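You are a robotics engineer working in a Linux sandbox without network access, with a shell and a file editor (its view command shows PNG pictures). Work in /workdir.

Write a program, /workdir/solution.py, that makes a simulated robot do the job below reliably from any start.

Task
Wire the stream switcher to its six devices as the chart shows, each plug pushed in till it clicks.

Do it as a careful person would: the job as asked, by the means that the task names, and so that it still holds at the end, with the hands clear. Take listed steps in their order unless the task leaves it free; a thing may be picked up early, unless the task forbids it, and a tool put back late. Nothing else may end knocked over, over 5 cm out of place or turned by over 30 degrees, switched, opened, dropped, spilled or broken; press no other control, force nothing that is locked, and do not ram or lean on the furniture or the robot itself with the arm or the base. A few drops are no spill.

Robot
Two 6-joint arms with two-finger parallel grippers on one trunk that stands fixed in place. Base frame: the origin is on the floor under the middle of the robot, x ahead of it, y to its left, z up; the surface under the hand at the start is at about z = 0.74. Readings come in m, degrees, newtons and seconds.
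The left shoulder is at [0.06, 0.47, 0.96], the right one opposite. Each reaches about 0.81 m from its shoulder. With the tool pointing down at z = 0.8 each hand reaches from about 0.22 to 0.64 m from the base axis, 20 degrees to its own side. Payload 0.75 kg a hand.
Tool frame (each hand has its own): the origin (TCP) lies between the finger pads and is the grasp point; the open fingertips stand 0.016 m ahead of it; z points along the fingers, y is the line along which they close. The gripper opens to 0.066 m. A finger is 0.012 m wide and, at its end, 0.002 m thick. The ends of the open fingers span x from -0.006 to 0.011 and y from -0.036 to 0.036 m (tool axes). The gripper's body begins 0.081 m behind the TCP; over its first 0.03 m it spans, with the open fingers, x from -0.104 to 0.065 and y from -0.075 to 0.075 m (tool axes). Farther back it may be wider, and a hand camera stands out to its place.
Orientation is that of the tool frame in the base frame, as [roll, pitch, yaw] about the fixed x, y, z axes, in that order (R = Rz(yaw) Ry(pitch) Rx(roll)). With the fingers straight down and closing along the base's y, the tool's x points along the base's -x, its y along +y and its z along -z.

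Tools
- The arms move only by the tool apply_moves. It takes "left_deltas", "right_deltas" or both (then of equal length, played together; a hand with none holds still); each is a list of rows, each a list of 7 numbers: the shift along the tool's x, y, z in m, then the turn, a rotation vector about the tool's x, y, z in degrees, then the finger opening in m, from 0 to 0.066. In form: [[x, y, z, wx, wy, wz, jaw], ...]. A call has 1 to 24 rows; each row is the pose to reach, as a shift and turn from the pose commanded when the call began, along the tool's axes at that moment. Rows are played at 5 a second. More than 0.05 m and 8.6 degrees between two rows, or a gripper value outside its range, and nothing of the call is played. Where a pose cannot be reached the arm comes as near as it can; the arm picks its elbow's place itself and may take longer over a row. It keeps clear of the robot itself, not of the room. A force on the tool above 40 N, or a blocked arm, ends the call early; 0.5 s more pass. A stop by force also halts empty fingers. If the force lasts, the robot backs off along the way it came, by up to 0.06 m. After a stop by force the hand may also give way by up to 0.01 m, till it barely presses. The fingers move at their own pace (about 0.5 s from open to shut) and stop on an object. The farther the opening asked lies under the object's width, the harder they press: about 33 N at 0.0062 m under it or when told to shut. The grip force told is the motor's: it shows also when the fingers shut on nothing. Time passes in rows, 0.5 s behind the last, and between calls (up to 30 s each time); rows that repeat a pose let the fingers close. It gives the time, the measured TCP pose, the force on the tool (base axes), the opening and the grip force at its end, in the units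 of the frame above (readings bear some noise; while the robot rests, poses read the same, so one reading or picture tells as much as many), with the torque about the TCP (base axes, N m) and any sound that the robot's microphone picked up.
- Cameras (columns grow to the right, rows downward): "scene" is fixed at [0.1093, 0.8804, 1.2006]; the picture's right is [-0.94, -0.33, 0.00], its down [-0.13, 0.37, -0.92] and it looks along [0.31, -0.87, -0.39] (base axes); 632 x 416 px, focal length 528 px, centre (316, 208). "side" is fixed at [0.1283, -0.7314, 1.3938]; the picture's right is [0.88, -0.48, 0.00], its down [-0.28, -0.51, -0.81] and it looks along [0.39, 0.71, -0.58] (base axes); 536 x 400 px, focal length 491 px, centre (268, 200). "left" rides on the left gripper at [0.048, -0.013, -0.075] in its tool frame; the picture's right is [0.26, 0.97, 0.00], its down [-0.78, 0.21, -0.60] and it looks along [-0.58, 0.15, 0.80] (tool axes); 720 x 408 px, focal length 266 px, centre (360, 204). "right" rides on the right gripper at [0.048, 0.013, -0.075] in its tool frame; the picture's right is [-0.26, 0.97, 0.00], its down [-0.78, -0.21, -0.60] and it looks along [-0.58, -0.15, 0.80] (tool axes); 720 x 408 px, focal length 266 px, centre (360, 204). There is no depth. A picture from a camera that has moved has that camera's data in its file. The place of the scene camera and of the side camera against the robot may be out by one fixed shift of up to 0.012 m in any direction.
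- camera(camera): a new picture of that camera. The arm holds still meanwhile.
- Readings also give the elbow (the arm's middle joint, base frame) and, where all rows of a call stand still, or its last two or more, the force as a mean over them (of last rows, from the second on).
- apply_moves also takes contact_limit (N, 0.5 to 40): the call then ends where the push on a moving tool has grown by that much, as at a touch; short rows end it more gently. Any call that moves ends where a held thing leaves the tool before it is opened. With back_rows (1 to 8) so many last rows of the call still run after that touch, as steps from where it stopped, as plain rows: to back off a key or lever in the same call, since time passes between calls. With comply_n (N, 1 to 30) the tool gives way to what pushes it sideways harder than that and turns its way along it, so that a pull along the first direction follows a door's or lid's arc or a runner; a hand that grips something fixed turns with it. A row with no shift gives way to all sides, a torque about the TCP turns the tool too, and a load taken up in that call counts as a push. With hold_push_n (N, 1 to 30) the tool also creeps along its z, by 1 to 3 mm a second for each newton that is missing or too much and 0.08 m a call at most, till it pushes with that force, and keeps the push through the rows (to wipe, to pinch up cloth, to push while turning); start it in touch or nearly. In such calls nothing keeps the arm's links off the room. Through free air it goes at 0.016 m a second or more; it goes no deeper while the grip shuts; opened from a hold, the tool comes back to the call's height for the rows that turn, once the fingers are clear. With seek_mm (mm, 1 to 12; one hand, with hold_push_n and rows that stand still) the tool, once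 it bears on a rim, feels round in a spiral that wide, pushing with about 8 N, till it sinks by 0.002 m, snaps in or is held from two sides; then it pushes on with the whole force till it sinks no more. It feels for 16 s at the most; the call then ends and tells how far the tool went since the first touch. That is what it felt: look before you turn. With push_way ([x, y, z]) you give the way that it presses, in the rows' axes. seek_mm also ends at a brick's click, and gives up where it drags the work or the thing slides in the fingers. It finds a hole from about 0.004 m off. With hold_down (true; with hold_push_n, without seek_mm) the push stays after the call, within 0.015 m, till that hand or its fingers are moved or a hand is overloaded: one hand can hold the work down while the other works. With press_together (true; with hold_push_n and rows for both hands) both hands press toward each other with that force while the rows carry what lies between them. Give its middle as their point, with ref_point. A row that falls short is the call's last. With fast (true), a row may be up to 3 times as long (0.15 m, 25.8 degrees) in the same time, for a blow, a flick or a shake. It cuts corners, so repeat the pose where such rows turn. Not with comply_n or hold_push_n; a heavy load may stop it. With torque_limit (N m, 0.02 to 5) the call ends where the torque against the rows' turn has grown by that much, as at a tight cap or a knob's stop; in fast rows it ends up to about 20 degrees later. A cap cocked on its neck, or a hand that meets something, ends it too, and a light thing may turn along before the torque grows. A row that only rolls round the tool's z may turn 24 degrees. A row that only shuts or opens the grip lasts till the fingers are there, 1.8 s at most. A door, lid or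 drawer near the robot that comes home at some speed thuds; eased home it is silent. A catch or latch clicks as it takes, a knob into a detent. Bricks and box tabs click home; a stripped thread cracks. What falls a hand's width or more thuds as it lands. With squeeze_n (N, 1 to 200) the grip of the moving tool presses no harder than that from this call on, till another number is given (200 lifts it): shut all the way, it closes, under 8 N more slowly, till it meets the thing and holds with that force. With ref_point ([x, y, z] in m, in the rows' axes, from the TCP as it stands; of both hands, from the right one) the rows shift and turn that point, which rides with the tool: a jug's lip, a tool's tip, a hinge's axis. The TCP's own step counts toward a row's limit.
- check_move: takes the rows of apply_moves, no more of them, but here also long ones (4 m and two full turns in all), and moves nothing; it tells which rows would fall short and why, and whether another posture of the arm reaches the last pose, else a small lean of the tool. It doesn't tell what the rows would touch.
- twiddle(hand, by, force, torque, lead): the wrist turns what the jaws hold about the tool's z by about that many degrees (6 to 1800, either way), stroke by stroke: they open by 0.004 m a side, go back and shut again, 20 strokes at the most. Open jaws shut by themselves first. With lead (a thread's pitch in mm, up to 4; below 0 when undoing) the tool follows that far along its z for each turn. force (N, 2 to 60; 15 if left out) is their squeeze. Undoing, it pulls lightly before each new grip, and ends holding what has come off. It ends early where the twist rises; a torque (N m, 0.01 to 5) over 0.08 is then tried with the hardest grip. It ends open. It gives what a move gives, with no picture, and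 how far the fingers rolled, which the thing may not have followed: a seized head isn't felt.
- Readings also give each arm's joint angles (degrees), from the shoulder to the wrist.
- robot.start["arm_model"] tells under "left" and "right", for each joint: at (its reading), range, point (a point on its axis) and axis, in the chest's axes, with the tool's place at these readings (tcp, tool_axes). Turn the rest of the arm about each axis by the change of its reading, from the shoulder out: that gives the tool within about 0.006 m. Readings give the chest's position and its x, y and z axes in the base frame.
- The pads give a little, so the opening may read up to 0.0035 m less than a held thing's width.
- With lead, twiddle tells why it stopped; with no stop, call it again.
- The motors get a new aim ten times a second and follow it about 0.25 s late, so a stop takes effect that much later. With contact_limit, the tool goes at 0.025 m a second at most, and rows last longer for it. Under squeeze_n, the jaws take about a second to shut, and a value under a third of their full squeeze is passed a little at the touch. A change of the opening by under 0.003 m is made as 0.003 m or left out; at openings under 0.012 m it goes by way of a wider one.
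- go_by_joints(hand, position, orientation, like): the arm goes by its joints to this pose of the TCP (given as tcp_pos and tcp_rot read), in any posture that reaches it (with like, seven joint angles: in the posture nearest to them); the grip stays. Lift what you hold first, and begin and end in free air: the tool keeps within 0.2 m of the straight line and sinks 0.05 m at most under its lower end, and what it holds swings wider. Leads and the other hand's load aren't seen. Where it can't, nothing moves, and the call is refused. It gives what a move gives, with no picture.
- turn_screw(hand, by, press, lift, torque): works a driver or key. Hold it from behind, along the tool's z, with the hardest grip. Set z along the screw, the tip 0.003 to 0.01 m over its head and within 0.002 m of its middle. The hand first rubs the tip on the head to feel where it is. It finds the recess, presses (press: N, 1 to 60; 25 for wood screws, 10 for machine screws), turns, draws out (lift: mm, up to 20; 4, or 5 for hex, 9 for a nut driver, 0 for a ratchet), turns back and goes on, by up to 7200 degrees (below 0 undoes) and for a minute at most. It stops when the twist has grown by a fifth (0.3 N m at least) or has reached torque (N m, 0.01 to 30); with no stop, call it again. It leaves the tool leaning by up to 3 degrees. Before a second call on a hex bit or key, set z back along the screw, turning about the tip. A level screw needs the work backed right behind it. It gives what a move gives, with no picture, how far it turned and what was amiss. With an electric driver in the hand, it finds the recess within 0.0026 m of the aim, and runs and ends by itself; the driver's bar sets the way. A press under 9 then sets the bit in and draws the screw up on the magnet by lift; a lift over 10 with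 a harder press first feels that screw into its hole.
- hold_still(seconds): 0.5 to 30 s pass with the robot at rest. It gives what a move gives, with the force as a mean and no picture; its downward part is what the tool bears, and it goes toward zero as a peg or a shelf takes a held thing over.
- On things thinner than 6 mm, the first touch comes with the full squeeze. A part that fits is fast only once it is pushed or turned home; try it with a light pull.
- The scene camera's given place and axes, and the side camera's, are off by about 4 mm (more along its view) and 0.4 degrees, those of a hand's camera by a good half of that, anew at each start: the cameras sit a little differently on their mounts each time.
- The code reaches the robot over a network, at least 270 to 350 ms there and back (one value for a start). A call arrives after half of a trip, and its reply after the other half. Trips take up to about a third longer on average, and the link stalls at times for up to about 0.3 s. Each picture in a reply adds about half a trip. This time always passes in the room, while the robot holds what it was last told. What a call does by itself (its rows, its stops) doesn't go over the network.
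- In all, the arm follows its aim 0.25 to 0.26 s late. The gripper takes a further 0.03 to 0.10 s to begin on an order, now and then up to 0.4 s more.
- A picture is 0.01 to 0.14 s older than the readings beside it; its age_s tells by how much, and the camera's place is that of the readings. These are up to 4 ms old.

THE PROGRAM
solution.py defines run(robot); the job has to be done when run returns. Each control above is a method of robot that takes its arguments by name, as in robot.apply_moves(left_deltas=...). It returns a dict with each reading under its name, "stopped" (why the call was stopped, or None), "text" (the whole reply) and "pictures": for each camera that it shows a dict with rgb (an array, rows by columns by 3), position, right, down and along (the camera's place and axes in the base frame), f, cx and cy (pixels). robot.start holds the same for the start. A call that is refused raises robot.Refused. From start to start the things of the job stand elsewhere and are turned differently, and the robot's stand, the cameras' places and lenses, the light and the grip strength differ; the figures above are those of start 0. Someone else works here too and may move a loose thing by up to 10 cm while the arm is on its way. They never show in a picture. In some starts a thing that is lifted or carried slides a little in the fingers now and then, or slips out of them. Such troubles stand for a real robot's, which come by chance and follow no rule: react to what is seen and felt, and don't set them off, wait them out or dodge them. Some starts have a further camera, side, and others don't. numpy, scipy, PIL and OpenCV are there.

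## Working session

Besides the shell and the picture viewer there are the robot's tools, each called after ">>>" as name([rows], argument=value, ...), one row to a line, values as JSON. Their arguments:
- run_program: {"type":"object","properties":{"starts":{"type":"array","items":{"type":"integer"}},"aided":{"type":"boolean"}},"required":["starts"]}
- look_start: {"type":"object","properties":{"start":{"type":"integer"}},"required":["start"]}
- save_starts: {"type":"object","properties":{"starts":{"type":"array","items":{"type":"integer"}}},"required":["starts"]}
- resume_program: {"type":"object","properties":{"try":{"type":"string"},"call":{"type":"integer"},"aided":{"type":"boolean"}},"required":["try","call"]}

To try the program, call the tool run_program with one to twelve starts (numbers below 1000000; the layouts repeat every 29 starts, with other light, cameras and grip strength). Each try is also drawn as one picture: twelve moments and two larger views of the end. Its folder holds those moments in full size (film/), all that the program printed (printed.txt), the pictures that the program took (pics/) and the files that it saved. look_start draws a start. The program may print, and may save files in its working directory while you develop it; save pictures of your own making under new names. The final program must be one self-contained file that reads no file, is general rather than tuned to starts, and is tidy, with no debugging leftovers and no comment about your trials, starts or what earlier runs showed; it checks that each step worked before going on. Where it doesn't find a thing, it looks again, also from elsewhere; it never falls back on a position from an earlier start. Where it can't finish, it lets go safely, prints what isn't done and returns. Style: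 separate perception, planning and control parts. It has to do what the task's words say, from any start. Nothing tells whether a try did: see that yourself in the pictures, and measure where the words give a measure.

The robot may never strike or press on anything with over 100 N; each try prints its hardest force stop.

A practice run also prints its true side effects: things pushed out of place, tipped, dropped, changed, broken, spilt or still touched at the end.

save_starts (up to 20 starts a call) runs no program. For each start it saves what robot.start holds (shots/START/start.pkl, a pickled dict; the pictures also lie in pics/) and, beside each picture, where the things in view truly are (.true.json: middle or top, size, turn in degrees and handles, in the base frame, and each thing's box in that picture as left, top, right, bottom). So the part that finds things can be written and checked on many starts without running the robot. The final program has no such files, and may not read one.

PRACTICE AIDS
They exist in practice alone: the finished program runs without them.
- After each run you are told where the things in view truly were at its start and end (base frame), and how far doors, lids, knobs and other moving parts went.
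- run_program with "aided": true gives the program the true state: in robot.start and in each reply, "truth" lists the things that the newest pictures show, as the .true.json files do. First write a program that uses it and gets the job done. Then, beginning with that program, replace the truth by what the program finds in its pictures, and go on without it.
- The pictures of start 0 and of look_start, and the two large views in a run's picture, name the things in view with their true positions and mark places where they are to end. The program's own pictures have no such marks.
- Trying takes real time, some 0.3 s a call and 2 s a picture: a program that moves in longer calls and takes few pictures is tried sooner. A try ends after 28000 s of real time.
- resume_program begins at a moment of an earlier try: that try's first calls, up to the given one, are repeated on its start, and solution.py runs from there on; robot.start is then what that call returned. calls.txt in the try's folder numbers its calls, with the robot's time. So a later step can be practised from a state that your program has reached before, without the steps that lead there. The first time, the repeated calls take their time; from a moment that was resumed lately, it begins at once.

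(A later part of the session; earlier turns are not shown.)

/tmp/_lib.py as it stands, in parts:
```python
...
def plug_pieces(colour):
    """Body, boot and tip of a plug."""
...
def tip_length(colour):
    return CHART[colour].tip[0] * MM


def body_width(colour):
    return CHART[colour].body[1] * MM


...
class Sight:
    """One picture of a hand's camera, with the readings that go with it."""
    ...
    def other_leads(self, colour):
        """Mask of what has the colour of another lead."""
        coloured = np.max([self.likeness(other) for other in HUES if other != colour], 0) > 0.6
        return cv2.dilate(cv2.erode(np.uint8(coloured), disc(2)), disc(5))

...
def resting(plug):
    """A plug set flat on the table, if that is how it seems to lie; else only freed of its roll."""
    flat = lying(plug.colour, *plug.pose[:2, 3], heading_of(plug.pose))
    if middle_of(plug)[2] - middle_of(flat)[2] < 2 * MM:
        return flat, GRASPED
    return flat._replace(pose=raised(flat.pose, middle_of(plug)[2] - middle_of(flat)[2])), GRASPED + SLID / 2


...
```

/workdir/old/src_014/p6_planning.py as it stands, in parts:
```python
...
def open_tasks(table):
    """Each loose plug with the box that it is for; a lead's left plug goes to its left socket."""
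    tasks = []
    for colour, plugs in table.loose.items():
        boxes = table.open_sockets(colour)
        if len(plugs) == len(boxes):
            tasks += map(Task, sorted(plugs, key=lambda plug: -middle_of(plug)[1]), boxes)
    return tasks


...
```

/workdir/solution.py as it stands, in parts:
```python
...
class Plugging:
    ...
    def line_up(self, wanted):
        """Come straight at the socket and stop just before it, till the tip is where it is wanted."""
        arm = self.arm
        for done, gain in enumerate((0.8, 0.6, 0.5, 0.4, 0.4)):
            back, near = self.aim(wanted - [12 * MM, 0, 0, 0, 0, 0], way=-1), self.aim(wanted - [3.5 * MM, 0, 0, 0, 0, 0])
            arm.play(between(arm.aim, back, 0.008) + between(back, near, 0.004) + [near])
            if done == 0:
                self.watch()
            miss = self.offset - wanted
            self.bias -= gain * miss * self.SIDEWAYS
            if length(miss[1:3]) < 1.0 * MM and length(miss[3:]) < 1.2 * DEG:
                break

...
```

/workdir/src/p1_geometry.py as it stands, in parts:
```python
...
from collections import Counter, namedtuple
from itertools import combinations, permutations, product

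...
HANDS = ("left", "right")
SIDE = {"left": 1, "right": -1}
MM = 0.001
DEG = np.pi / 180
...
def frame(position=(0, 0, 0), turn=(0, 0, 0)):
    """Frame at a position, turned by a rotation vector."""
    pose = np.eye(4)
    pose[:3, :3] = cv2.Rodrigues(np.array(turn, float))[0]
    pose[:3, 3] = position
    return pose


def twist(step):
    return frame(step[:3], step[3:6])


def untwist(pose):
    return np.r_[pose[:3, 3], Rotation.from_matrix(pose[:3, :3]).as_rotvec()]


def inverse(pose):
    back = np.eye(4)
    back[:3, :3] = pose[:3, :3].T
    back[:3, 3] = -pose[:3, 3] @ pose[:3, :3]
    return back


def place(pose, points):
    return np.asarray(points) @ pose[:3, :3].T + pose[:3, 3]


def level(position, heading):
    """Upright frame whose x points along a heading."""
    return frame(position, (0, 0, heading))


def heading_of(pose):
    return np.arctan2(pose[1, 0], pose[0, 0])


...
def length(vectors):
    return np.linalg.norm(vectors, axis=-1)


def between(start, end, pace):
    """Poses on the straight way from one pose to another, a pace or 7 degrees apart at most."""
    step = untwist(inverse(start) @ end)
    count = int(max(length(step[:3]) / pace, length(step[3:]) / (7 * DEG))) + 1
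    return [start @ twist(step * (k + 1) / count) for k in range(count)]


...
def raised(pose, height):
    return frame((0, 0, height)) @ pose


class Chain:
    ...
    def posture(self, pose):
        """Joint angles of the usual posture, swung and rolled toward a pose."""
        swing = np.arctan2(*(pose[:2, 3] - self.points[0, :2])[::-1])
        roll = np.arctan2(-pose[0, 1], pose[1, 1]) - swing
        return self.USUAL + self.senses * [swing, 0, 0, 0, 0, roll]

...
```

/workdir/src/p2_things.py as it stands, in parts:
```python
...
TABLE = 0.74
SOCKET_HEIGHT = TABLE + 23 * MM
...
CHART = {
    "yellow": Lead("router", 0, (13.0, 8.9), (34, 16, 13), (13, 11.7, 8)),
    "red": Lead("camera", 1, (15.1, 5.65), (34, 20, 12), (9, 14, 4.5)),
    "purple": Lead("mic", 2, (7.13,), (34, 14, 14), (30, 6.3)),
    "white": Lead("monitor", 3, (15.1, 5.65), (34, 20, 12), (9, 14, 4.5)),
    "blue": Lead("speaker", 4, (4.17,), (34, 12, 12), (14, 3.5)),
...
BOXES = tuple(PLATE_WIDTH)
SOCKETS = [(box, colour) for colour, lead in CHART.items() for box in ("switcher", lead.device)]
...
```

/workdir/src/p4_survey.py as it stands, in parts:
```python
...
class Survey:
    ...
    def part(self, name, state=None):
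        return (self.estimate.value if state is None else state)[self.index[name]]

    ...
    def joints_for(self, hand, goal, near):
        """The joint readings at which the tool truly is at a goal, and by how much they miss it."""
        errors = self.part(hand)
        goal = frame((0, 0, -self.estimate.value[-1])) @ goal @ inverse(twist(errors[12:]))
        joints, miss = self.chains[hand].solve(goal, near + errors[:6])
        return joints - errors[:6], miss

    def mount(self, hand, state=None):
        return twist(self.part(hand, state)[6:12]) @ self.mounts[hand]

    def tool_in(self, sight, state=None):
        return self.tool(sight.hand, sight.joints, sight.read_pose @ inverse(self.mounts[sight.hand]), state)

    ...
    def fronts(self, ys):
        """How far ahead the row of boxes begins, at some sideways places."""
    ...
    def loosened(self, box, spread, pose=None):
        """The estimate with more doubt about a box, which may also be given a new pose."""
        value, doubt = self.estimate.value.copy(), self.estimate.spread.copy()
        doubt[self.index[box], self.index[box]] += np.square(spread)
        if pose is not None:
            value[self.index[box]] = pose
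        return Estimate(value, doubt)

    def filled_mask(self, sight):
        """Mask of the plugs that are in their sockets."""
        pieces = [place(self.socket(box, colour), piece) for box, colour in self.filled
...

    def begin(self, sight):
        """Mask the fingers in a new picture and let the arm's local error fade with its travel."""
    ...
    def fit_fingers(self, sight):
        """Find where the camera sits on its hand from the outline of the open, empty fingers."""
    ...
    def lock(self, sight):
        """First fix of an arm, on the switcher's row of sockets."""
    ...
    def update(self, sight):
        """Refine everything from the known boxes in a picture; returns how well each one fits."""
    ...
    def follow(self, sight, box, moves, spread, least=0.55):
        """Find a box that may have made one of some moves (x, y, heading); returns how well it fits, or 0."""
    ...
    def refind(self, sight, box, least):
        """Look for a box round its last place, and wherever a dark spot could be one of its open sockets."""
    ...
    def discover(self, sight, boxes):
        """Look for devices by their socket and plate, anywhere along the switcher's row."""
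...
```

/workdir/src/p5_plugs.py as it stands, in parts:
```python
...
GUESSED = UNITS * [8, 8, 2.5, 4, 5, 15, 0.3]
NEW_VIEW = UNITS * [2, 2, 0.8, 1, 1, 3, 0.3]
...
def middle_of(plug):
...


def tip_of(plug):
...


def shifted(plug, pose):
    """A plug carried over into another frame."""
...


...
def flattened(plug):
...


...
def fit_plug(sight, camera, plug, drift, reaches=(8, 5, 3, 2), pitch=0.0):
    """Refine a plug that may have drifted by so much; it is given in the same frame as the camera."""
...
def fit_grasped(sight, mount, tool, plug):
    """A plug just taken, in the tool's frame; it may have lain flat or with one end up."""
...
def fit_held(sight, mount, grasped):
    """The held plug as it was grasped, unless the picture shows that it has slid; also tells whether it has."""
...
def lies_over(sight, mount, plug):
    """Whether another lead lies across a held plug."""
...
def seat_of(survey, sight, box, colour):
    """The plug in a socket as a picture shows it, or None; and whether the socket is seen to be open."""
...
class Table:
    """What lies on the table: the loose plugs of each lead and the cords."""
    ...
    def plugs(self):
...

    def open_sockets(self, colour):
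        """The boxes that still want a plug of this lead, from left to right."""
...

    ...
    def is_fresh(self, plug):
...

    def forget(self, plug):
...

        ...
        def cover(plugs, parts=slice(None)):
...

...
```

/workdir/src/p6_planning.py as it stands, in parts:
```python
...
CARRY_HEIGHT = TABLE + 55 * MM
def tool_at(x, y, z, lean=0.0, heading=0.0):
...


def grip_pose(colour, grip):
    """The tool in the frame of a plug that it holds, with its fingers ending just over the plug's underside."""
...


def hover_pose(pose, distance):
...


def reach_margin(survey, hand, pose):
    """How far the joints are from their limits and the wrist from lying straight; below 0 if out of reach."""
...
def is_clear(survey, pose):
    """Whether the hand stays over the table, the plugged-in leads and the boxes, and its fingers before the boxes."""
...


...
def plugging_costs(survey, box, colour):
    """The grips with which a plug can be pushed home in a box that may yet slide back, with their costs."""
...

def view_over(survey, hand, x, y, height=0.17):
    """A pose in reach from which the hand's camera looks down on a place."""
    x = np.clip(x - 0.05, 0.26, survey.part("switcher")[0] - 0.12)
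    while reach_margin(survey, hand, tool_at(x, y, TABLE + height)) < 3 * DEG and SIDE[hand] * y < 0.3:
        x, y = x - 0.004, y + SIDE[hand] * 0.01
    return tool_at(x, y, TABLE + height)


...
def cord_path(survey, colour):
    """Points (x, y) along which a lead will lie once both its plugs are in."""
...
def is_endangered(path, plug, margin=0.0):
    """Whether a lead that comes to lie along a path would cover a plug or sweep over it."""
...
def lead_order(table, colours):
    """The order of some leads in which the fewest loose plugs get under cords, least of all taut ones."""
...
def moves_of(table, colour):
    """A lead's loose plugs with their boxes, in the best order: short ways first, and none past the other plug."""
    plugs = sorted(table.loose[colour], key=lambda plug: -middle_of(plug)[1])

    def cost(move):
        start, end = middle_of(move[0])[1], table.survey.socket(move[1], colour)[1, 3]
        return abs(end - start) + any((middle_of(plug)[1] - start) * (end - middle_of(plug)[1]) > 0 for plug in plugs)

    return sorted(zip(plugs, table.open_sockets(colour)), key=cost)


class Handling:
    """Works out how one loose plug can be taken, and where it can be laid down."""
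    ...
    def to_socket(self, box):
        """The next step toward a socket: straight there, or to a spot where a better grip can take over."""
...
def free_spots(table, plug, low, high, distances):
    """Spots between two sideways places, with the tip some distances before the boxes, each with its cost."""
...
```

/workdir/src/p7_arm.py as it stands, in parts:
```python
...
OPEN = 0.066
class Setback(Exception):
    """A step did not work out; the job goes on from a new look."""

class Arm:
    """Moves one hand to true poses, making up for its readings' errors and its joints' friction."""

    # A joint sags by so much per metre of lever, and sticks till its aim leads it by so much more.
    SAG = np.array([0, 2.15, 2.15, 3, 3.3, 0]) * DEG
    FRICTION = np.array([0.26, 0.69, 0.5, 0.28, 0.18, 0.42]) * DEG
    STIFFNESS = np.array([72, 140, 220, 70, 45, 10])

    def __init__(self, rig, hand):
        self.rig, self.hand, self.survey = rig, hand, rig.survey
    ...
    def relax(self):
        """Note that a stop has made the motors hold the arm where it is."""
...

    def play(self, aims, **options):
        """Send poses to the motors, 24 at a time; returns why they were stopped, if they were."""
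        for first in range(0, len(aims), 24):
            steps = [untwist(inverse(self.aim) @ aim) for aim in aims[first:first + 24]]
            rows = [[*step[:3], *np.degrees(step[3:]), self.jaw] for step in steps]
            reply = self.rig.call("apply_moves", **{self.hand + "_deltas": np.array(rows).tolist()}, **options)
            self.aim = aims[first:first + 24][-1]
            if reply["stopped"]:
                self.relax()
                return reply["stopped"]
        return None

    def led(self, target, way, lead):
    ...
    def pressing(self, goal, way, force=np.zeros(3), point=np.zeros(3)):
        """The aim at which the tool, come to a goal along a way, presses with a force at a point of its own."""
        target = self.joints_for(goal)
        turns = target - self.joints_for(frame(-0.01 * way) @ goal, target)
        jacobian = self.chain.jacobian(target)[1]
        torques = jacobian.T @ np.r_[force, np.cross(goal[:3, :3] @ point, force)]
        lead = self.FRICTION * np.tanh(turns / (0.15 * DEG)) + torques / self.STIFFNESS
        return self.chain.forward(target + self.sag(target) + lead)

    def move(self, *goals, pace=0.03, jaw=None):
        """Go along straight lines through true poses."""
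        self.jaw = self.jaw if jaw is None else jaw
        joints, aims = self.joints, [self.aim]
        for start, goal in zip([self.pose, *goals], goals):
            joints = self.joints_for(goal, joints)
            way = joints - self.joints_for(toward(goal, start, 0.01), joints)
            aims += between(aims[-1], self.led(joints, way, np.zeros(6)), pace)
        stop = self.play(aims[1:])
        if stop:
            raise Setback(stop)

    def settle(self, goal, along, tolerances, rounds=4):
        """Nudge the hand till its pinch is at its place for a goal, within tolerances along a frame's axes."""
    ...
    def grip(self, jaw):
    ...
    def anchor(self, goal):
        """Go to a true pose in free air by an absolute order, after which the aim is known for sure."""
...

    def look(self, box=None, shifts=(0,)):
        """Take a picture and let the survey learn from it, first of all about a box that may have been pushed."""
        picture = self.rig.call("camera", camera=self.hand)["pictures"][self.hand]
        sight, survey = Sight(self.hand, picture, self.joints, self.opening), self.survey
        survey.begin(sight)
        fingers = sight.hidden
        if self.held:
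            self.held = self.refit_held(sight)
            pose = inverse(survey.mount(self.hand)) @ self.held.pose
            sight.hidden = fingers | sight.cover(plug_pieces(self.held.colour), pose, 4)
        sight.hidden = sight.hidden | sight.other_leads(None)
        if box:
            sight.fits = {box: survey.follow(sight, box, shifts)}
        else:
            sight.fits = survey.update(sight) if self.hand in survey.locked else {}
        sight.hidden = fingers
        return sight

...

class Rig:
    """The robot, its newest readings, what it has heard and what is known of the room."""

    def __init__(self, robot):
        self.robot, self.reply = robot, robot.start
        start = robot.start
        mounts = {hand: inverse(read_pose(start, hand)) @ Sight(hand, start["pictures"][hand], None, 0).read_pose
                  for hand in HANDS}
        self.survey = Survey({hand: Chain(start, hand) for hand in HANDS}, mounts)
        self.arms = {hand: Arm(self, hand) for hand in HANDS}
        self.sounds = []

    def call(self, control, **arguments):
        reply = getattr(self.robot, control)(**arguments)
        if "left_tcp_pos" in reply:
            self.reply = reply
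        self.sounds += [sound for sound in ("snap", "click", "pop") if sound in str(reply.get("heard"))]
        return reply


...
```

```bash
cd /workdir && grep -n -A14 "def follow" old/src_014/p4_survey.py; python3 - <<'E'
s=open('src/p7_arm.py').read()
def rep(a,b):
    global s
    assert s.count(a)==1,(s.count(a),a)
    s=s.replace(a,b)
rep('''class Arm:
''','''class Stopped(Setback):
    """The robot ended a move early."""


class Arm:
''')
rep('''    def play(self, aims, **options):
        """Send poses to the motors, 24 at a time; returns why they were stopped, if they were."""''','''    def play(self, aims):
        """Send poses to the motors, 24 at a time."""''')
rep('''np.array(rows).tolist()}, **options)''','''np.array(rows).tolist()})''')
rep('''                return reply["stopped"]
        return None
''','''                raise Stopped(reply["stopped"])
''')
rep('''            joints = self.joints_for(goal, joints)
            way = joints''','''            joints = self.joints_for(goal, self.chain.posture(goal))
            way = joints''')
rep('''        joints, aims = self.joints, [self.aim]
''','''        aims = [self.aim]
''')
rep('''        stop = self.play(aims[1:])
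        if stop:
            raise Setback(stop)
''','''        self.play(aims[1:])
''')
rep('''        target = self.joints_for(goal)
        aim, like''','''        target = self.joints_for(goal, self.chain.posture(goal))
        aim, like''')
a=s.index('    def look('); b=s.index('class Rig:')
s=s[:a]+'''    def look(self, box=None, moves=((0, 0, 0),)):
        """Take a picture and learn from it about all boxes, or about one that may have made one of some moves."""
        picture = self.rig.call("camera", camera=self.hand)["pictures"][self.hand]
        sight, survey = Sight(self.hand, picture, self.joints, self.opening), self.survey
        survey.begin(sight)
        fingers = sight.hidden
        if self.held:
            self.held, slid = fit_held(sight, survey.mount(self.hand), self.grasped)
            self.grasped = self.held if slid else self.grasped
            pose = inverse(survey.mount(self.hand)) @ self.held.pose
            sight.hidden = fingers | sight.cover(plug_pieces(self.held.colour), pose, 4)
        sight.hidden = sight.hidden | sight.other_leads(None) | survey.filled_mask(sight)
        if box:
            share = survey.follow(sight, box, moves, (1.5 * MM, 1.2 * MM, 1.5 * DEG))
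            sight.fits = {box: share if share > 0.85 else survey.refind(sight, box, max(0.88, share + 0.1)) or share}
        else:
            sight.fits = survey.update(sight) if self.hand in survey.locked else {}
        sight.hidden = fingers
        return sight


'''+s[b:]
rep('''        self.sounds = []
''','''        self.heard = Counter()
''')
rep('''        self.sounds += [sound for sound in ("snap", "click", "pop") if sound in str(reply.get("heard"))]
''','''        sounds = str(reply.get("heard"))
        self.heard.update(click="snap" in sounds or "click" in sounds, pop="pop" in sounds)
''')
open('src/p7_arm.py','w').write(s)
s=open('src/p1_geometry.py').read()
rep('''from itertools import''','''from contextlib import suppress
from itertools import''')
open('src/p1_geometry.py','w').write(s)
s=open('src/p6_planning.py').read()
rep('''def view_over(survey, hand, x, y, height=0.17):''','''def view_over(survey, hand, x, y, height=0.17, lean=0.0):''')
rep('''survey.part("switcher")[0] - 0.12)
    while reach_margin(survey, hand, tool_at(x, y, TABLE + height)) < 3''','''survey.part("switcher")[0] - 0.12 + 0.14 * lean)
    while reach_margin(survey, hand, tool_at(x, y, TABLE + height, lean)) < 3''')
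rep('''    return tool_at(x, y, TABLE + height)
''','''    return tool_at(x, y, TABLE + height, lean)
''')
rep('''    return sorted(zip(plugs, table.open_sockets(colour)), key=cost)
''','''    boxes = table.open_sockets(colour)
    return sorted((zip if len(plugs) == len(boxes) else product)(plugs, boxes), key=cost)
''')
open('src/p6_planning.py','w').write(s)
E
cat > src/p8_plugging.py <<'E'


# ---------------------------------------------------------------- control: handling a plug

def on_table(plug):
    """The level pose at which a plug is taken from the table; it may lie on a cord."""
    flat = flattened(plug)
    rise = middle_of(plug)[2] - middle_of(flat)[2]
    return raised(flat.pose, rise * (rise > 2 * MM))


def in_socket(plug):
    return level((*plug.pose[:2, 3], SOCKET_HEIGHT), heading_of(plug.pose))


def sight_plug(arm, plug):
    """A closer look at a plug that lies before the fingers."""
    sight = arm.look()
    camera = arm.survey.camera(sight)
    seen = fit_plug(sight, camera, plug._replace(blur=0), NEW_VIEW)
    if seen.share < 0.8:
        seen = max(seen, fit_plug(sight, camera, plug._replace(blur=0), GUESSED, (16, 10, 6, 3, 2)), key=merit)
    if seen.share < 0.55 or seen.seen < 0.3 or abs(untwist(inverse(plug.pose) @ seen.pose)[5]) > 25 * DEG:
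        raise Setback("the plug is not where it was seen")
    return seen


def holds(arm, colour):
    return -3.5 * MM < arm.opening - body_width(colour) < 1.5 * MM


def check_grip(arm, colour):
    if not holds(arm, colour):
        raise Setback("the fingers do not hold the plug by its sides")


def close_in(arm, step, resting):
    """Bring the fingers round a plug, looking twice on the way, and shut them; returns the plug as last seen."""
    plug, width = step.plug, body_width(step.plug.colour)
    hold, across = grip_pose(plug.colour, step.grip), np.clip(step.gap - MM, MM, 2 * MM)
    arm.move(raised(hover_pose(resting(plug) @ hold, 0.045), 0.015), jaw=width + 2 * max(step.gap, 7 * MM))
    plug = sight_plug(arm, plug)
    arm.move(hover_pose(resting(plug) @ hold, 0.02), pace=0.015, jaw=width + 2 * step.gap)
    plug = sight_plug(arm, plug)
    pose = resting(plug)
    arm.settle(hover_pose(pose @ hold, 0.016), pose, [4 * MM, across, 5 * MM])
    if arm.settle(pose @ hold, pose, [2.5 * MM, across, 1.2 * MM]) > 3:
        raise Setback("something keeps the fingers from the plug")
    arm.grip(0.0)
    return plug


def grasp(arm, step, resting=on_table):
    """Take hold of a plug's body and find how it sits in the fingers."""
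    plug = close_in(arm, step, resting)
    check_grip(arm, plug.colour)
    sight = arm.look()
    held = fit_grasped(sight, arm.survey.mount(arm.hand), arm.survey.tool_in(sight), plug)
    if held.share < 0.5:
        raise Setback("the plug cannot be made out in the fingers")
    arm.held = arm.grasped = held


def drag(arm, step):
    """Draw a plug by its boot over the table, away from the boxes."""
    way = flattened(close_in(arm, step, on_table)).pose[:3, 0] + [0.8, 0, 0]
    arm.move(raised(frame(-step.pull * way / length(way)) @ arm.pose, 3 * MM), pace=0.012)


def lift(arm, pull):
    """Draw the held plug back from under the cords, raise it a little and see that none has come along."""
    low, back = raised(arm.pose, 3 * MM), -flattened(shifted(arm.held, arm.pose)).pose[:3, 0]
    for distance in (pull, 0.025, 0.025):
        drawn = frame(distance * back) @ low
        arm.move(low, drawn, raised(drawn, 0.022), pace=0.012)
        check_grip(arm, arm.held.colour)
        if not lies_over(arm.look(), arm.survey.mount(arm.hand), arm.held):
            break
        low = drawn


def carry(arm, goal):
    """Bring the held plug over a pose, at carrying height and well in front of the boxes."""
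    start, held = arm.pose @ arm.held.pose, arm.held
    front = arm.survey.fronts(np.linspace(start[1, 3], goal[1, 3], 20)).min() - tip_length(held.colour) - 0.025
    up, over = (level((min(pose[0, 3], front), pose[1, 3], CARRY_HEIGHT), heading_of(pose)) for pose in (start, goal))
    arm.move(*[pose @ inverse(held.pose) for pose in (up, over)], pace=0.02)
    check_grip(arm, held.colour)


def lower(arm, spot):
    goal = spot.pose @ inverse(arm.held.pose)
    arm.move(raised(goal, 0.012), pace=0.015)
    arm.settle(raised(goal, MM), spot.pose, [5 * MM, 5 * MM, 1.5 * MM], 2)


def lay_down(arm, spot):
    carry(arm, spot.pose)
    arm.look()
    lower(arm, spot)


def let_go(arm):
    """Open the fingers a little, draw them back along their length and rise clear of everything."""
    arm.held = None
    for _ in range(3):
        with suppress(Stopped):
            if arm.jaw == 0 or arm.opening < arm.jaw - 3 * MM:
                arm.grip(min(OPEN, max(arm.opening, 0.012) + 0.012))
            if arm.pose[2, 3] < TABLE + 0.13:
                arm.play(between(arm.aim, hover_pose(arm.aim, 0.04), 0.012))
                arm.jaw = OPEN
                back = np.clip(arm.pose[0, 3] - arm.survey.part("switcher")[0] + 0.1, 0, 0.04)
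                arm.play(between(arm.aim, frame((-back, 0, TABLE + 0.15 - arm.pose[2, 3])) @ arm.aim, 0.03))
            return


class Plugging:
    """Guides the held plug into a socket and pushes it home. Offsets are those of its tip in the socket's frame."""

    SIDEWAYS = np.array([0, 1, 1, 0.6, 0.6, 0.6])
    ALONG = np.eye(6)[0]
    SWAY = DEG * np.array([(0, 0, 1), (1, 0, 0), (0, 0, -1), (-1, 0, 0), (0, 0, 0)])
    # Heights tried in turn, since the tip's height is the least sure of all.
    HEIGHTS = MM * np.array([0, 0, 1, -1, 1.9, -1.9])

    def __init__(self, arm, box):
        self.arm, self.box, self.colour = arm, box, arm.held.colour
        self.bias = np.zeros(6)
        self.unseen = np.zeros(2)
        self.clicks = arm.rig.heard["click"]

    @property
    def socket(self):
        return self.arm.survey.socket(self.box, self.colour)

    @property
    def offset(self):
        return untwist(inverse(self.socket) @ self.arm.pose @ tip_of(self.arm.held))

    @property
    def clicked(self):
        return self.arm.rig.heard["click"] > self.clicks

    def tool_for(self, offset):
        return self.socket @ twist(offset) @ inverse(tip_of(self.arm.held))

    def aim(self, offset, force=0.0, way=1):
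        axis = self.socket[:3, 0]
        return self.arm.pressing(self.tool_for(offset + self.bias), way * axis, force * axis, self.arm.held.pose[:3, 3])

    def watch(self):
        """Look at the plug and at the box, which may have gone along with its unseen travel; tells if both were seen."""
        check_grip(self.arm, self.colour)
        ahead, aside = self.unseen
        moves = [np.r_[self.socket[:2, :2] @ move, 0]
                 for move in product(np.linspace(0, ahead, 1 + int(abs(ahead) / (3 * MM) + 0.7)),
                                     (0, aside) if abs(aside) > 2 * MM else (0,))]
        seen = self.arm.look(self.box, moves).fits[self.box] > 0
        if seen:
            self.unseen = np.zeros(2)
        return seen and self.arm.held.share > 0.4

    def stand_off(self):
        """Hold the plug back, up and aside, where the camera sees the socket well."""
        arm = self.arm
        for aside in (12, -12):
            arm.move(self.tool_for(MM * np.array([-25, SIDE[arm.hand] * aside, 18, 0, 0, 0])), pace=0.02)
            if self.watch():
                break
        else:
            raise Setback("the plug or its socket cannot be made out")
        home = self.tool_for(tip_length(self.colour) * self.ALONG)
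        if reach_margin(arm.survey, arm.hand, home) < -2 * DEG or not is_clear(arm.survey, frame((-2 * MM, 0, 5 * MM)) @ home):
            raise Setback("the plug cannot be pushed home with this grip")

    def line_up(self, wanted):
        """Come straight at the socket and stop just before it, till the tip is where it is wanted."""
        arm = self.arm
        for done, gain in enumerate((0.8, 0.6, 0.5, 0.4, 0.4)):
            back, near = self.aim(wanted - 12 * MM * self.ALONG, way=-1), self.aim(wanted - 3.5 * MM * self.ALONG)
            arm.play(between(arm.aim, back, 0.008) + between(back, near, 0.004) + [near])
            miss = self.offset - wanted
            self.bias -= gain * np.clip(miss, -0.004, 0.004) * self.SIDEWAYS + gain * self.SIDEWAYS * np.r_[0, 0, 0, miss[3:] - np.clip(miss[3:], -0.004, 0.004)]
            if done == 0:
                self.watch()
                miss = self.offset - wanted
            if length(miss[1:3]) < 0.9 * MM and length(miss[3:]) < 1.2 * DEG:
                return
        if length(miss[1:3]) > 3 * MM:
            raise Setback("something holds the plug off its socket")

    def press(self, offset, force, pace, sway):
        """One step of pushing; returns how far the plug went."""
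        arm = self.arm
        before, reading, goal = self.offset, length(arm.force), self.aim(offset, force)
        try:
            arm.play(between(arm.aim, goal, pace) + [goal @ frame(turn=turn) for turn in self.SWAY] * sway)
        finally:
            gone = (self.offset - before)[:2]
            self.unseen += max(gone[0], 0), gone[1]
        if reading > 25 and length(arm.force) < 0.3 * reading and not self.clicked:
            arm.relax()
            raise Stopped("the robot has let off the push")
        return gone[0]

    def push(self, wanted, most=40):
        """Push ever harder, but hard only once the tip is surely inside, till the plug clicks or will not go on."""
        force, strained, inside = 0, 0, False
        ahead = max(2 * MM, self.offset[0] + MM)
        with suppress(Stopped):
            for step in range(70):
                gone = self.press(np.r_[ahead, wanted[1:]], force, 0.006 if step else 0.0015, strained > 0)
                check_grip(self.arm, self.colour)
                if not self.clicked and self.unseen[0] > (6 if inside else 1 if force < 9 else 0.3) * MM:
                    self.watch()
                offset = self.offset
                depth, astray = offset[0] - self.unseen[0], offset[1:3] - wanted[1:3]
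                if self.clicked or depth < 1.5 * MM and length(astray) > 2.2 * MM:
                    break
                if depth > 3 * MM and not inside:
                    inside, wanted = True, np.r_[0, wanted[1:3] + np.clip(astray, -1.2 * MM, 1.2 * MM), 0, 0, 0]
                ahead = offset[0] + (2 if gone > MM and force < 5 else 1) * MM
                if gone < 0.8 * MM and length(self.arm.force) > 35:
                    strained += 1
                elif gone < 0.8 * MM:
                    force += 2
                if strained > 4 or force > (most if inside else 18 if depth > 0.8 * MM else 10):
                    break
        self.ease()

    def ease(self):
        """Take the push off without drawing the plug back; a plug that has clicked tells where its box is."""
        arm, survey = self.arm, self.arm.survey
        if length(arm.force) > 8:
            axis = self.socket[:3, 0]
            with suppress(Stopped):
                arm.play(between(arm.aim, arm.pressing(arm.pose, axis * 0.01, axis), 0.02))
        shift = self.offset[:2] - [tip_length(self.colour), 0]
        if self.clicked:
            moved = self.socket[:2, :2] @ (shift * (abs(shift) > 2.5 * MM))
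            survey.estimate = survey.loosened(self.box, (2 * MM, 1.5 * MM, 2 * DEG), survey.part(self.box) + [*moved, 0])

    def withdraw(self):
        """Draw the tip back from the socket; tells whether it came out rather than taking the box along."""
        start = self.offset
        self.arm.play(between(self.arm.aim, self.aim(start * [0, 1, 1, 0, 0, 0] - 12 * MM * self.ALONG, way=-1), 0.005))
        self.watch()
        return self.offset[0] < 0

    def run(self):
        """Returns once the plug is in its socket, clicked or not; a deep one is never pulled out, lest the box come along."""
        carry(self.arm, self.socket @ frame((-tip_length(self.colour) - 0.025, 0, 0)))
        self.arm.look()
        clearly_seen, blocked = None, []
        for height in self.HEIGHTS:
            if clearly_seen is None or self.unseen.any() or length(self.socket[:2, 3] - clearly_seen) > 2.5 * MM:
                self.stand_off()
                clearly_seen = self.socket[:2, 3]
            # A tip that meets the plate early is farther from the camera, and so lower, than it seems.
            wanted = np.array([0, 0, height * (-1 if sum(blocked[:2]) > 2 * MM else 1), 0, 0, 0])
            self.line_up(wanted)
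            self.push(wanted)
            blocked.append(self.offset[0] - self.unseen[0])
            if self.clicked or self.offset[0] > 0.55 * tip_length(self.colour) or not self.withdraw():
                return
        raise Setback("the plug does not go in")

    def finish(self):
        """Push on a plug that is in its socket already; tells whether it is home."""
        self.watch()
        self.push(np.clip(self.offset, -2 * MM, 2 * MM) * [0, 1, 1, 0, 0, 0], 26)
        return self.clicked or self.watch() and self.offset[0] > tip_length(self.colour) - 1.5 * MM
E
python3 - <<'E'
s=open('/workdir/src/p8_plugging.py').read()
a=s.index("            miss = self.offset - wanted\n            self.bias -="); b=s.index("            if length(miss[1:3]) < 0.9")
s=s[:a]+'''            self.bias -= gain * (self.offset - wanted) * self.SIDEWAYS
            if done == 0:
                self.watch()
            miss = self.offset - wanted
'''+s[b:]
open('/workdir/src/p8_plugging.py','w').write(s)
E
cat > src/p9_job.py <<'E'


# ---------------------------------------------------------------- the job

class Scout:
    """Moves the hands' cameras about to find the boxes and the plugs, with one arm out at a time."""

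    # Views of the row of boxes: sideways place, height over the table, lean and heading (degrees).
    ROW_VIEWS = ((0.10, 0.16, 20, 0), (0.21, 0.16, 20, 0), (0.33, 0.16, 12, 0), (0.22, 0.12, 30, -15),
                 (0.12, 0.11, 38, 10))
    MORE_ROW_VIEWS = ((0.44, 0.15, 8, 0), (0.27, 0.13, 20, 0), (0.38, 0.13, 10, -10), (0.05, 0.13, 35, 0))

    def __init__(self, rig, table):
        self.rig, self.survey, self.table = rig, rig.survey, table
        self.busy = None

    def park(self, hand):
        self.rig.arms[hand].anchor(tool_at(0.30, SIDE[hand] * 0.33, TABLE + 0.24))

    def arm(self, hand):
        """One arm to work with; the other gets out of its way."""
        if self.busy not in (None, hand):
            self.park(self.busy)
        self.busy = hand
        return self.rig.arms[hand]

    def over(self, x, y, hand=None, height=0.17):
        """An arm brought to where its camera looks down on a place."""
        arm = self.arm(hand or (self.busy if abs(y) < 0.03 else "left" if y > 0 else "right"))
        arm.anchor(view_over(self.survey, arm.hand, x, y, height))
        return arm

    def view_table(self, *place_and_hand):
        self.table.update(self.over(*place_and_hand).look())

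    def view_row(self, hand, views):
        arm, survey = self.arm(hand), self.survey
        for y, height, lean, heading in views:
            x = min(0.46, survey.part("switcher")[0] - 0.07) if survey.known else 0.45
            with suppress(Stopped):
                arm.move(tool_at(x, SIDE[hand] * y, TABLE + height, lean * DEG, SIDE[hand] * heading * DEG), jaw=0.0)
            sight = arm.look()
            if hand in survey.locked or survey.lock(sight):
                survey.discover(sight, [box for box in BOXES if box not in survey.known])
        with suppress(Stopped):
            arm.move(raised(arm.pose, 0.04), jaw=OPEN)

    def look_round(self):
        """Find the boxes and the plugs; tells whether both arms have their bearings."""
        survey = self.survey
        for hand, arm in self.rig.arms.items():
            self.park(hand)
            survey.fit_fingers(arm.look())
        for hand in HANDS:
            self.view_row(hand, self.ROW_VIEWS)
            if hand not in survey.locked:
                self.view_row(hand, self.MORE_ROW_VIEWS)
            if hand in survey.locked:
                x, y, _ = survey.part("switcher")
                for aside in np.arange(0.06, SIDE[hand] * y + 0.46, 0.15):
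                    self.view_table(x - 0.09, SIDE[hand] * aside, hand)
        for hand, shift in product(reversed(HANDS), (0, 0.03)):
            if len(survey.known) < len(BOXES) or hand not in survey.locked:
                self.view_row(hand, np.add(self.MORE_ROW_VIEWS, (shift, shift / 2, 0, 0)))
        return len(survey.locked) == len(HANDS)

    def search(self, colour, near, attempt):
        """Look for a lead's missing plugs, beginning near a place; tells whether all are found."""
        x, y, _ = self.survey.part("switcher")
        views = [(x - distance, y + aside + 0.04 * (attempt % 3))
                 for distance, aside in product((0.07, 0.18), np.arange(-0.48, 0.45, 0.12))]
        for view in sorted(views, key=lambda view: length(view - near)):
            self.view_table(*view, None, (0.17, 0.13)[attempt % 2])
            if len(self.table.loose[colour]) == self.table.wanted(colour):
                return True
        return False

    def view_socket(self, box, colour):
        """The plug in a socket, or None; and whether the socket is seen to be open."""
        x, y = self.survey.socket(box, colour)[:2, 3]
        arm = self.over(x, y)
        for lean, aside in ((20, 0), (12, 0.025), (28, -0.025)):
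            arm.move(view_over(self.survey, arm.hand, x - 0.02, y + aside, 0.115, lean * DEG))
            plug, is_open = seat_of(self.survey, arm.look(), box, colour)
            if plug or is_open:
                break
        return plug, is_open


class Job:
    """Plugs in one lead after another, then looks at every socket."""

    # After so many setbacks a lead waits for the others; after three times as many it is given up.
    PATIENCE = 4

    def __init__(self, robot):
        self.rig = Rig(robot)
        self.survey, self.table = self.rig.survey, Table(self.rig.survey)
        self.scout = Scout(self.rig, self.table)
        self.home, self.doubtful, self.unchecked = set(), set(), set()
        self.setbacks, self.presses, self.cleared = Counter(), Counter(), Counter()
        self.failed_grips = {colour: [] for colour in CHART}
        self.last_seen = {colour: np.array([0.42, 0.0]) for colour in CHART}

    def arm_for(self, step):
        """The arm for a step, which leaves nothing on the table or in the sockets sure."""
        self.table.fresh, self.unchecked = [], set(self.survey.filled)
        if step.grip.hand != self.scout.busy:
            self.scout.over(*middle_of(step.plug)[:2], step.grip.hand)
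        return self.scout.arm(step.grip.hand)

    def perform(self, step):
        arm, colour = self.arm_for(step), step.plug.colour
        try:
            if not (step.box or step.spot):
                self.setbacks[colour] += 0.5
                drag(arm, step)
                return
            grasp(arm, step)
            lift(arm, step.pull)
            self.table.forget(step.plug)
            if step.spot:
                self.setbacks[colour] += 0.25
                lay_down(arm, step.spot)
                self.table.loose[colour].append(step.spot)
            else:
                plugging = Plugging(arm, step.box)
                plugging.run()
                self.note_plugged((step.box, colour), plugging.clicked)
        except Setback as setback:
            self.setbacks[colour] += 1
            self.failed_grips[colour].append(step.grip)
            self.recover(arm, step, isinstance(setback, Stopped))
        finally:
            let_go(arm)

    def note_plugged(self, socket, clicked):
        self.survey.filled.add(socket)
        self.unchecked.add(socket)
        (self.home if clicked else self.doubtful).add(socket)

    def recover(self, arm, step, snagged):
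        """Lay down a plug that is still held: on a free spot near by or, if it is caught, where it is."""
        if arm.held is None:
            return
        plug = shifted(arm.held, arm.pose)
        spot, (x, y, _) = flattened(plug), middle_of(plug)
        self.table.forget(step.plug)
        if not holds(arm, plug.colour):
            if step.box and length(tip_of(plug)[:3, 3] - self.survey.socket(step.box, plug.colour)[:3, 3]) < 0.035:
                self.note_plugged((step.box, plug.colour), False)
                self.last_seen[plug.colour] = np.array([x, y])
                return
        else:
            with suppress(Setback):
                if not snagged:
                    spot = min(free_spots(self.table, plug, y - 0.048, y + 0.05, (0.04, 0.06, 0.08)), key=lambda entry: entry[0])[1]
                    carry(arm, spot.pose)
                elif tip_of(plug)[0, 3] > self.survey.fronts(y) - 0.015:
                    spot = shifted(spot, frame((self.survey.fronts(y) - 0.025 - tip_of(plug)[0, 3], 0, 0)))
                lower(arm, spot)
        self.table.loose[plug.colour].append(spot)

    def check(self, socket):
        """Look at a plug that should be home; push it on if it is not, and note it if it is out."""
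        box, colour = socket
        plug, is_open = self.scout.view_socket(box, colour)
        if plug is None:
            if is_open or socket not in self.home:
                self.survey.filled.discard(socket)
                self.home.discard(socket)
                self.last_seen[colour] = self.survey.socket(box, colour)[:2, 3] - [0.04, 0]
                self.setbacks[colour] += 1
            return
        if place(inverse(self.survey.socket(box, colour)), plug.pose[:3, 3])[0] < -3 * MM:
            self.home.discard(socket)
        if socket not in self.home and self.presses[socket] < 4:
            self.presses[socket] += 1
            self.doubtful.add(socket)
            self.press_home(plug, box)

    def press_home(self, plug, box):
        handling, pushes = Handling(self.table, plug), plugging_costs(self.survey, box, plug.colour)
        if not pushes:
            return
        step = handling.step(min(pushes, key=lambda grip: pushes[grip] + handling.rooms[grip.back][0] / 4))._replace(gap=5 * MM)
        arm = self.arm_for(step)
        try:
            grasp(arm, step, in_socket)
            if Plugging(arm, box).finish():
                self.home.add((box, plug.colour))
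        finally:
            let_go(arm)

    def work_on(self, colour, later):
        """One step for a lead: find its plugs, clear the way of its cord, or bring a plug on."""
        table = self.table
        if len(table.loose[colour]) < table.wanted(colour):
            if not self.scout.search(colour, self.last_seen[colour], int(self.setbacks[colour])):
                self.setbacks[colour] += 2
        paths = [cord_path(self.survey, lead) for lead in (colour, *later)]
        others = [plug for plug in table.plugs()
                  if plug.colour in later and self.cleared[colour, plug.colour] < 3 and is_endangered(paths[0], plug, 0.02)]
        stale = [plug for plug in table.loose[colour] + others if not table.is_fresh(plug)]
        if stale:
            plug = min(stale, key=lambda plug: abs(middle_of(plug)[1] - self.rig.arms[self.scout.busy].pose[1, 3]))
            self.last_seen[plug.colour] = middle_of(plug)[:2]
            self.scout.view_table(*middle_of(plug)[:2])
            if not table.is_fresh(plug):
                table.forget(plug)
            return
        for plug in others:
            if is_endangered(paths[0], plug):
                self.cleared[colour, plug.colour] += 1
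                step = Handling(table, plug).aside(paths[:1 + later.index(plug.colour)])
                if step:
                    return self.perform(step)
        for plug, box in moves_of(table, colour):
            step = Handling(table, plug, self.failed_grips[colour]).to_socket(box)
            if step:
                return self.perform(step)
        self.setbacks[colour] += 2
        table.fresh = []

    def advance(self):
        """Do the next thing that is due; tells whether there was any."""
        if self.rig.heard.pop("pop", 0):
            self.doubtful |= self.survey.filled
        rounds = {colour: self.setbacks[colour] // self.PATIENCE for colour, lead in CHART.items()
                  if self.table.wanted(colour) and lead.device in self.survey.known}
        colours = [colour for colour in rounds if rounds[colour] == min(*rounds.values(), 2)]
        due = self.doubtful or not colours and self.unchecked
        with suppress(Setback):
            if due:
                here = self.rig.arms[self.scout.busy].pose[1, 3]
                socket = min(due, key=lambda socket: abs(self.survey.socket(*socket)[1, 3] - here))
                self.doubtful.discard(socket)
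                self.unchecked.discard(socket)
                self.check(socket)
            elif colours:
                first, *later = lead_order(self.table, colours)
                self.work_on(first, later)
            else:
                return False
        return True

    def run(self):
        try:
            if self.scout.look_round():
                for _ in range(500):
                    if not self.advance():
                        break
        finally:
            for hand, arm in self.rig.arms.items():
                let_go(arm)
                with suppress(Setback):
                    self.scout.park(hand)
            for box, colour in SOCKETS:
                if (box, colour) not in self.home:
                    print(f"Not done: the {colour} lead is not clicked into the {box}.")


def run(robot):
    Job(robot).run()
E
```

```text
163:    def follow(self, sight, box, shifts):
164-        """Find a box that may have been pushed back by one of some distances; returns how well it fits."""
165-        best = 0.55, 0, None
166-        for shift in shifts:
167-            pose = self.part(box) + [shift, 0, 0]
168-            prior = self.loosened(box, (MM + max(shifts) / 6, 0.5 * MM + max(shifts) / 6, 0.4 * DEG + 3 * max(shifts)), pose)
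169-            estimate, [(good, expected)] = self.fit_boxes(sight, [box], prior, (7, 4, 2.5, 2))
170-            if good >= 7:
171-                best = max(best, (round(good / expected, 1), -shift, estimate), key=lambda entry: entry[:2])
172-        if best[2] is None:
173-            return 0
174-        self.estimate = best[2]
175-        return best[0]
176-
177-    def discover(self, sight, boxes):
```

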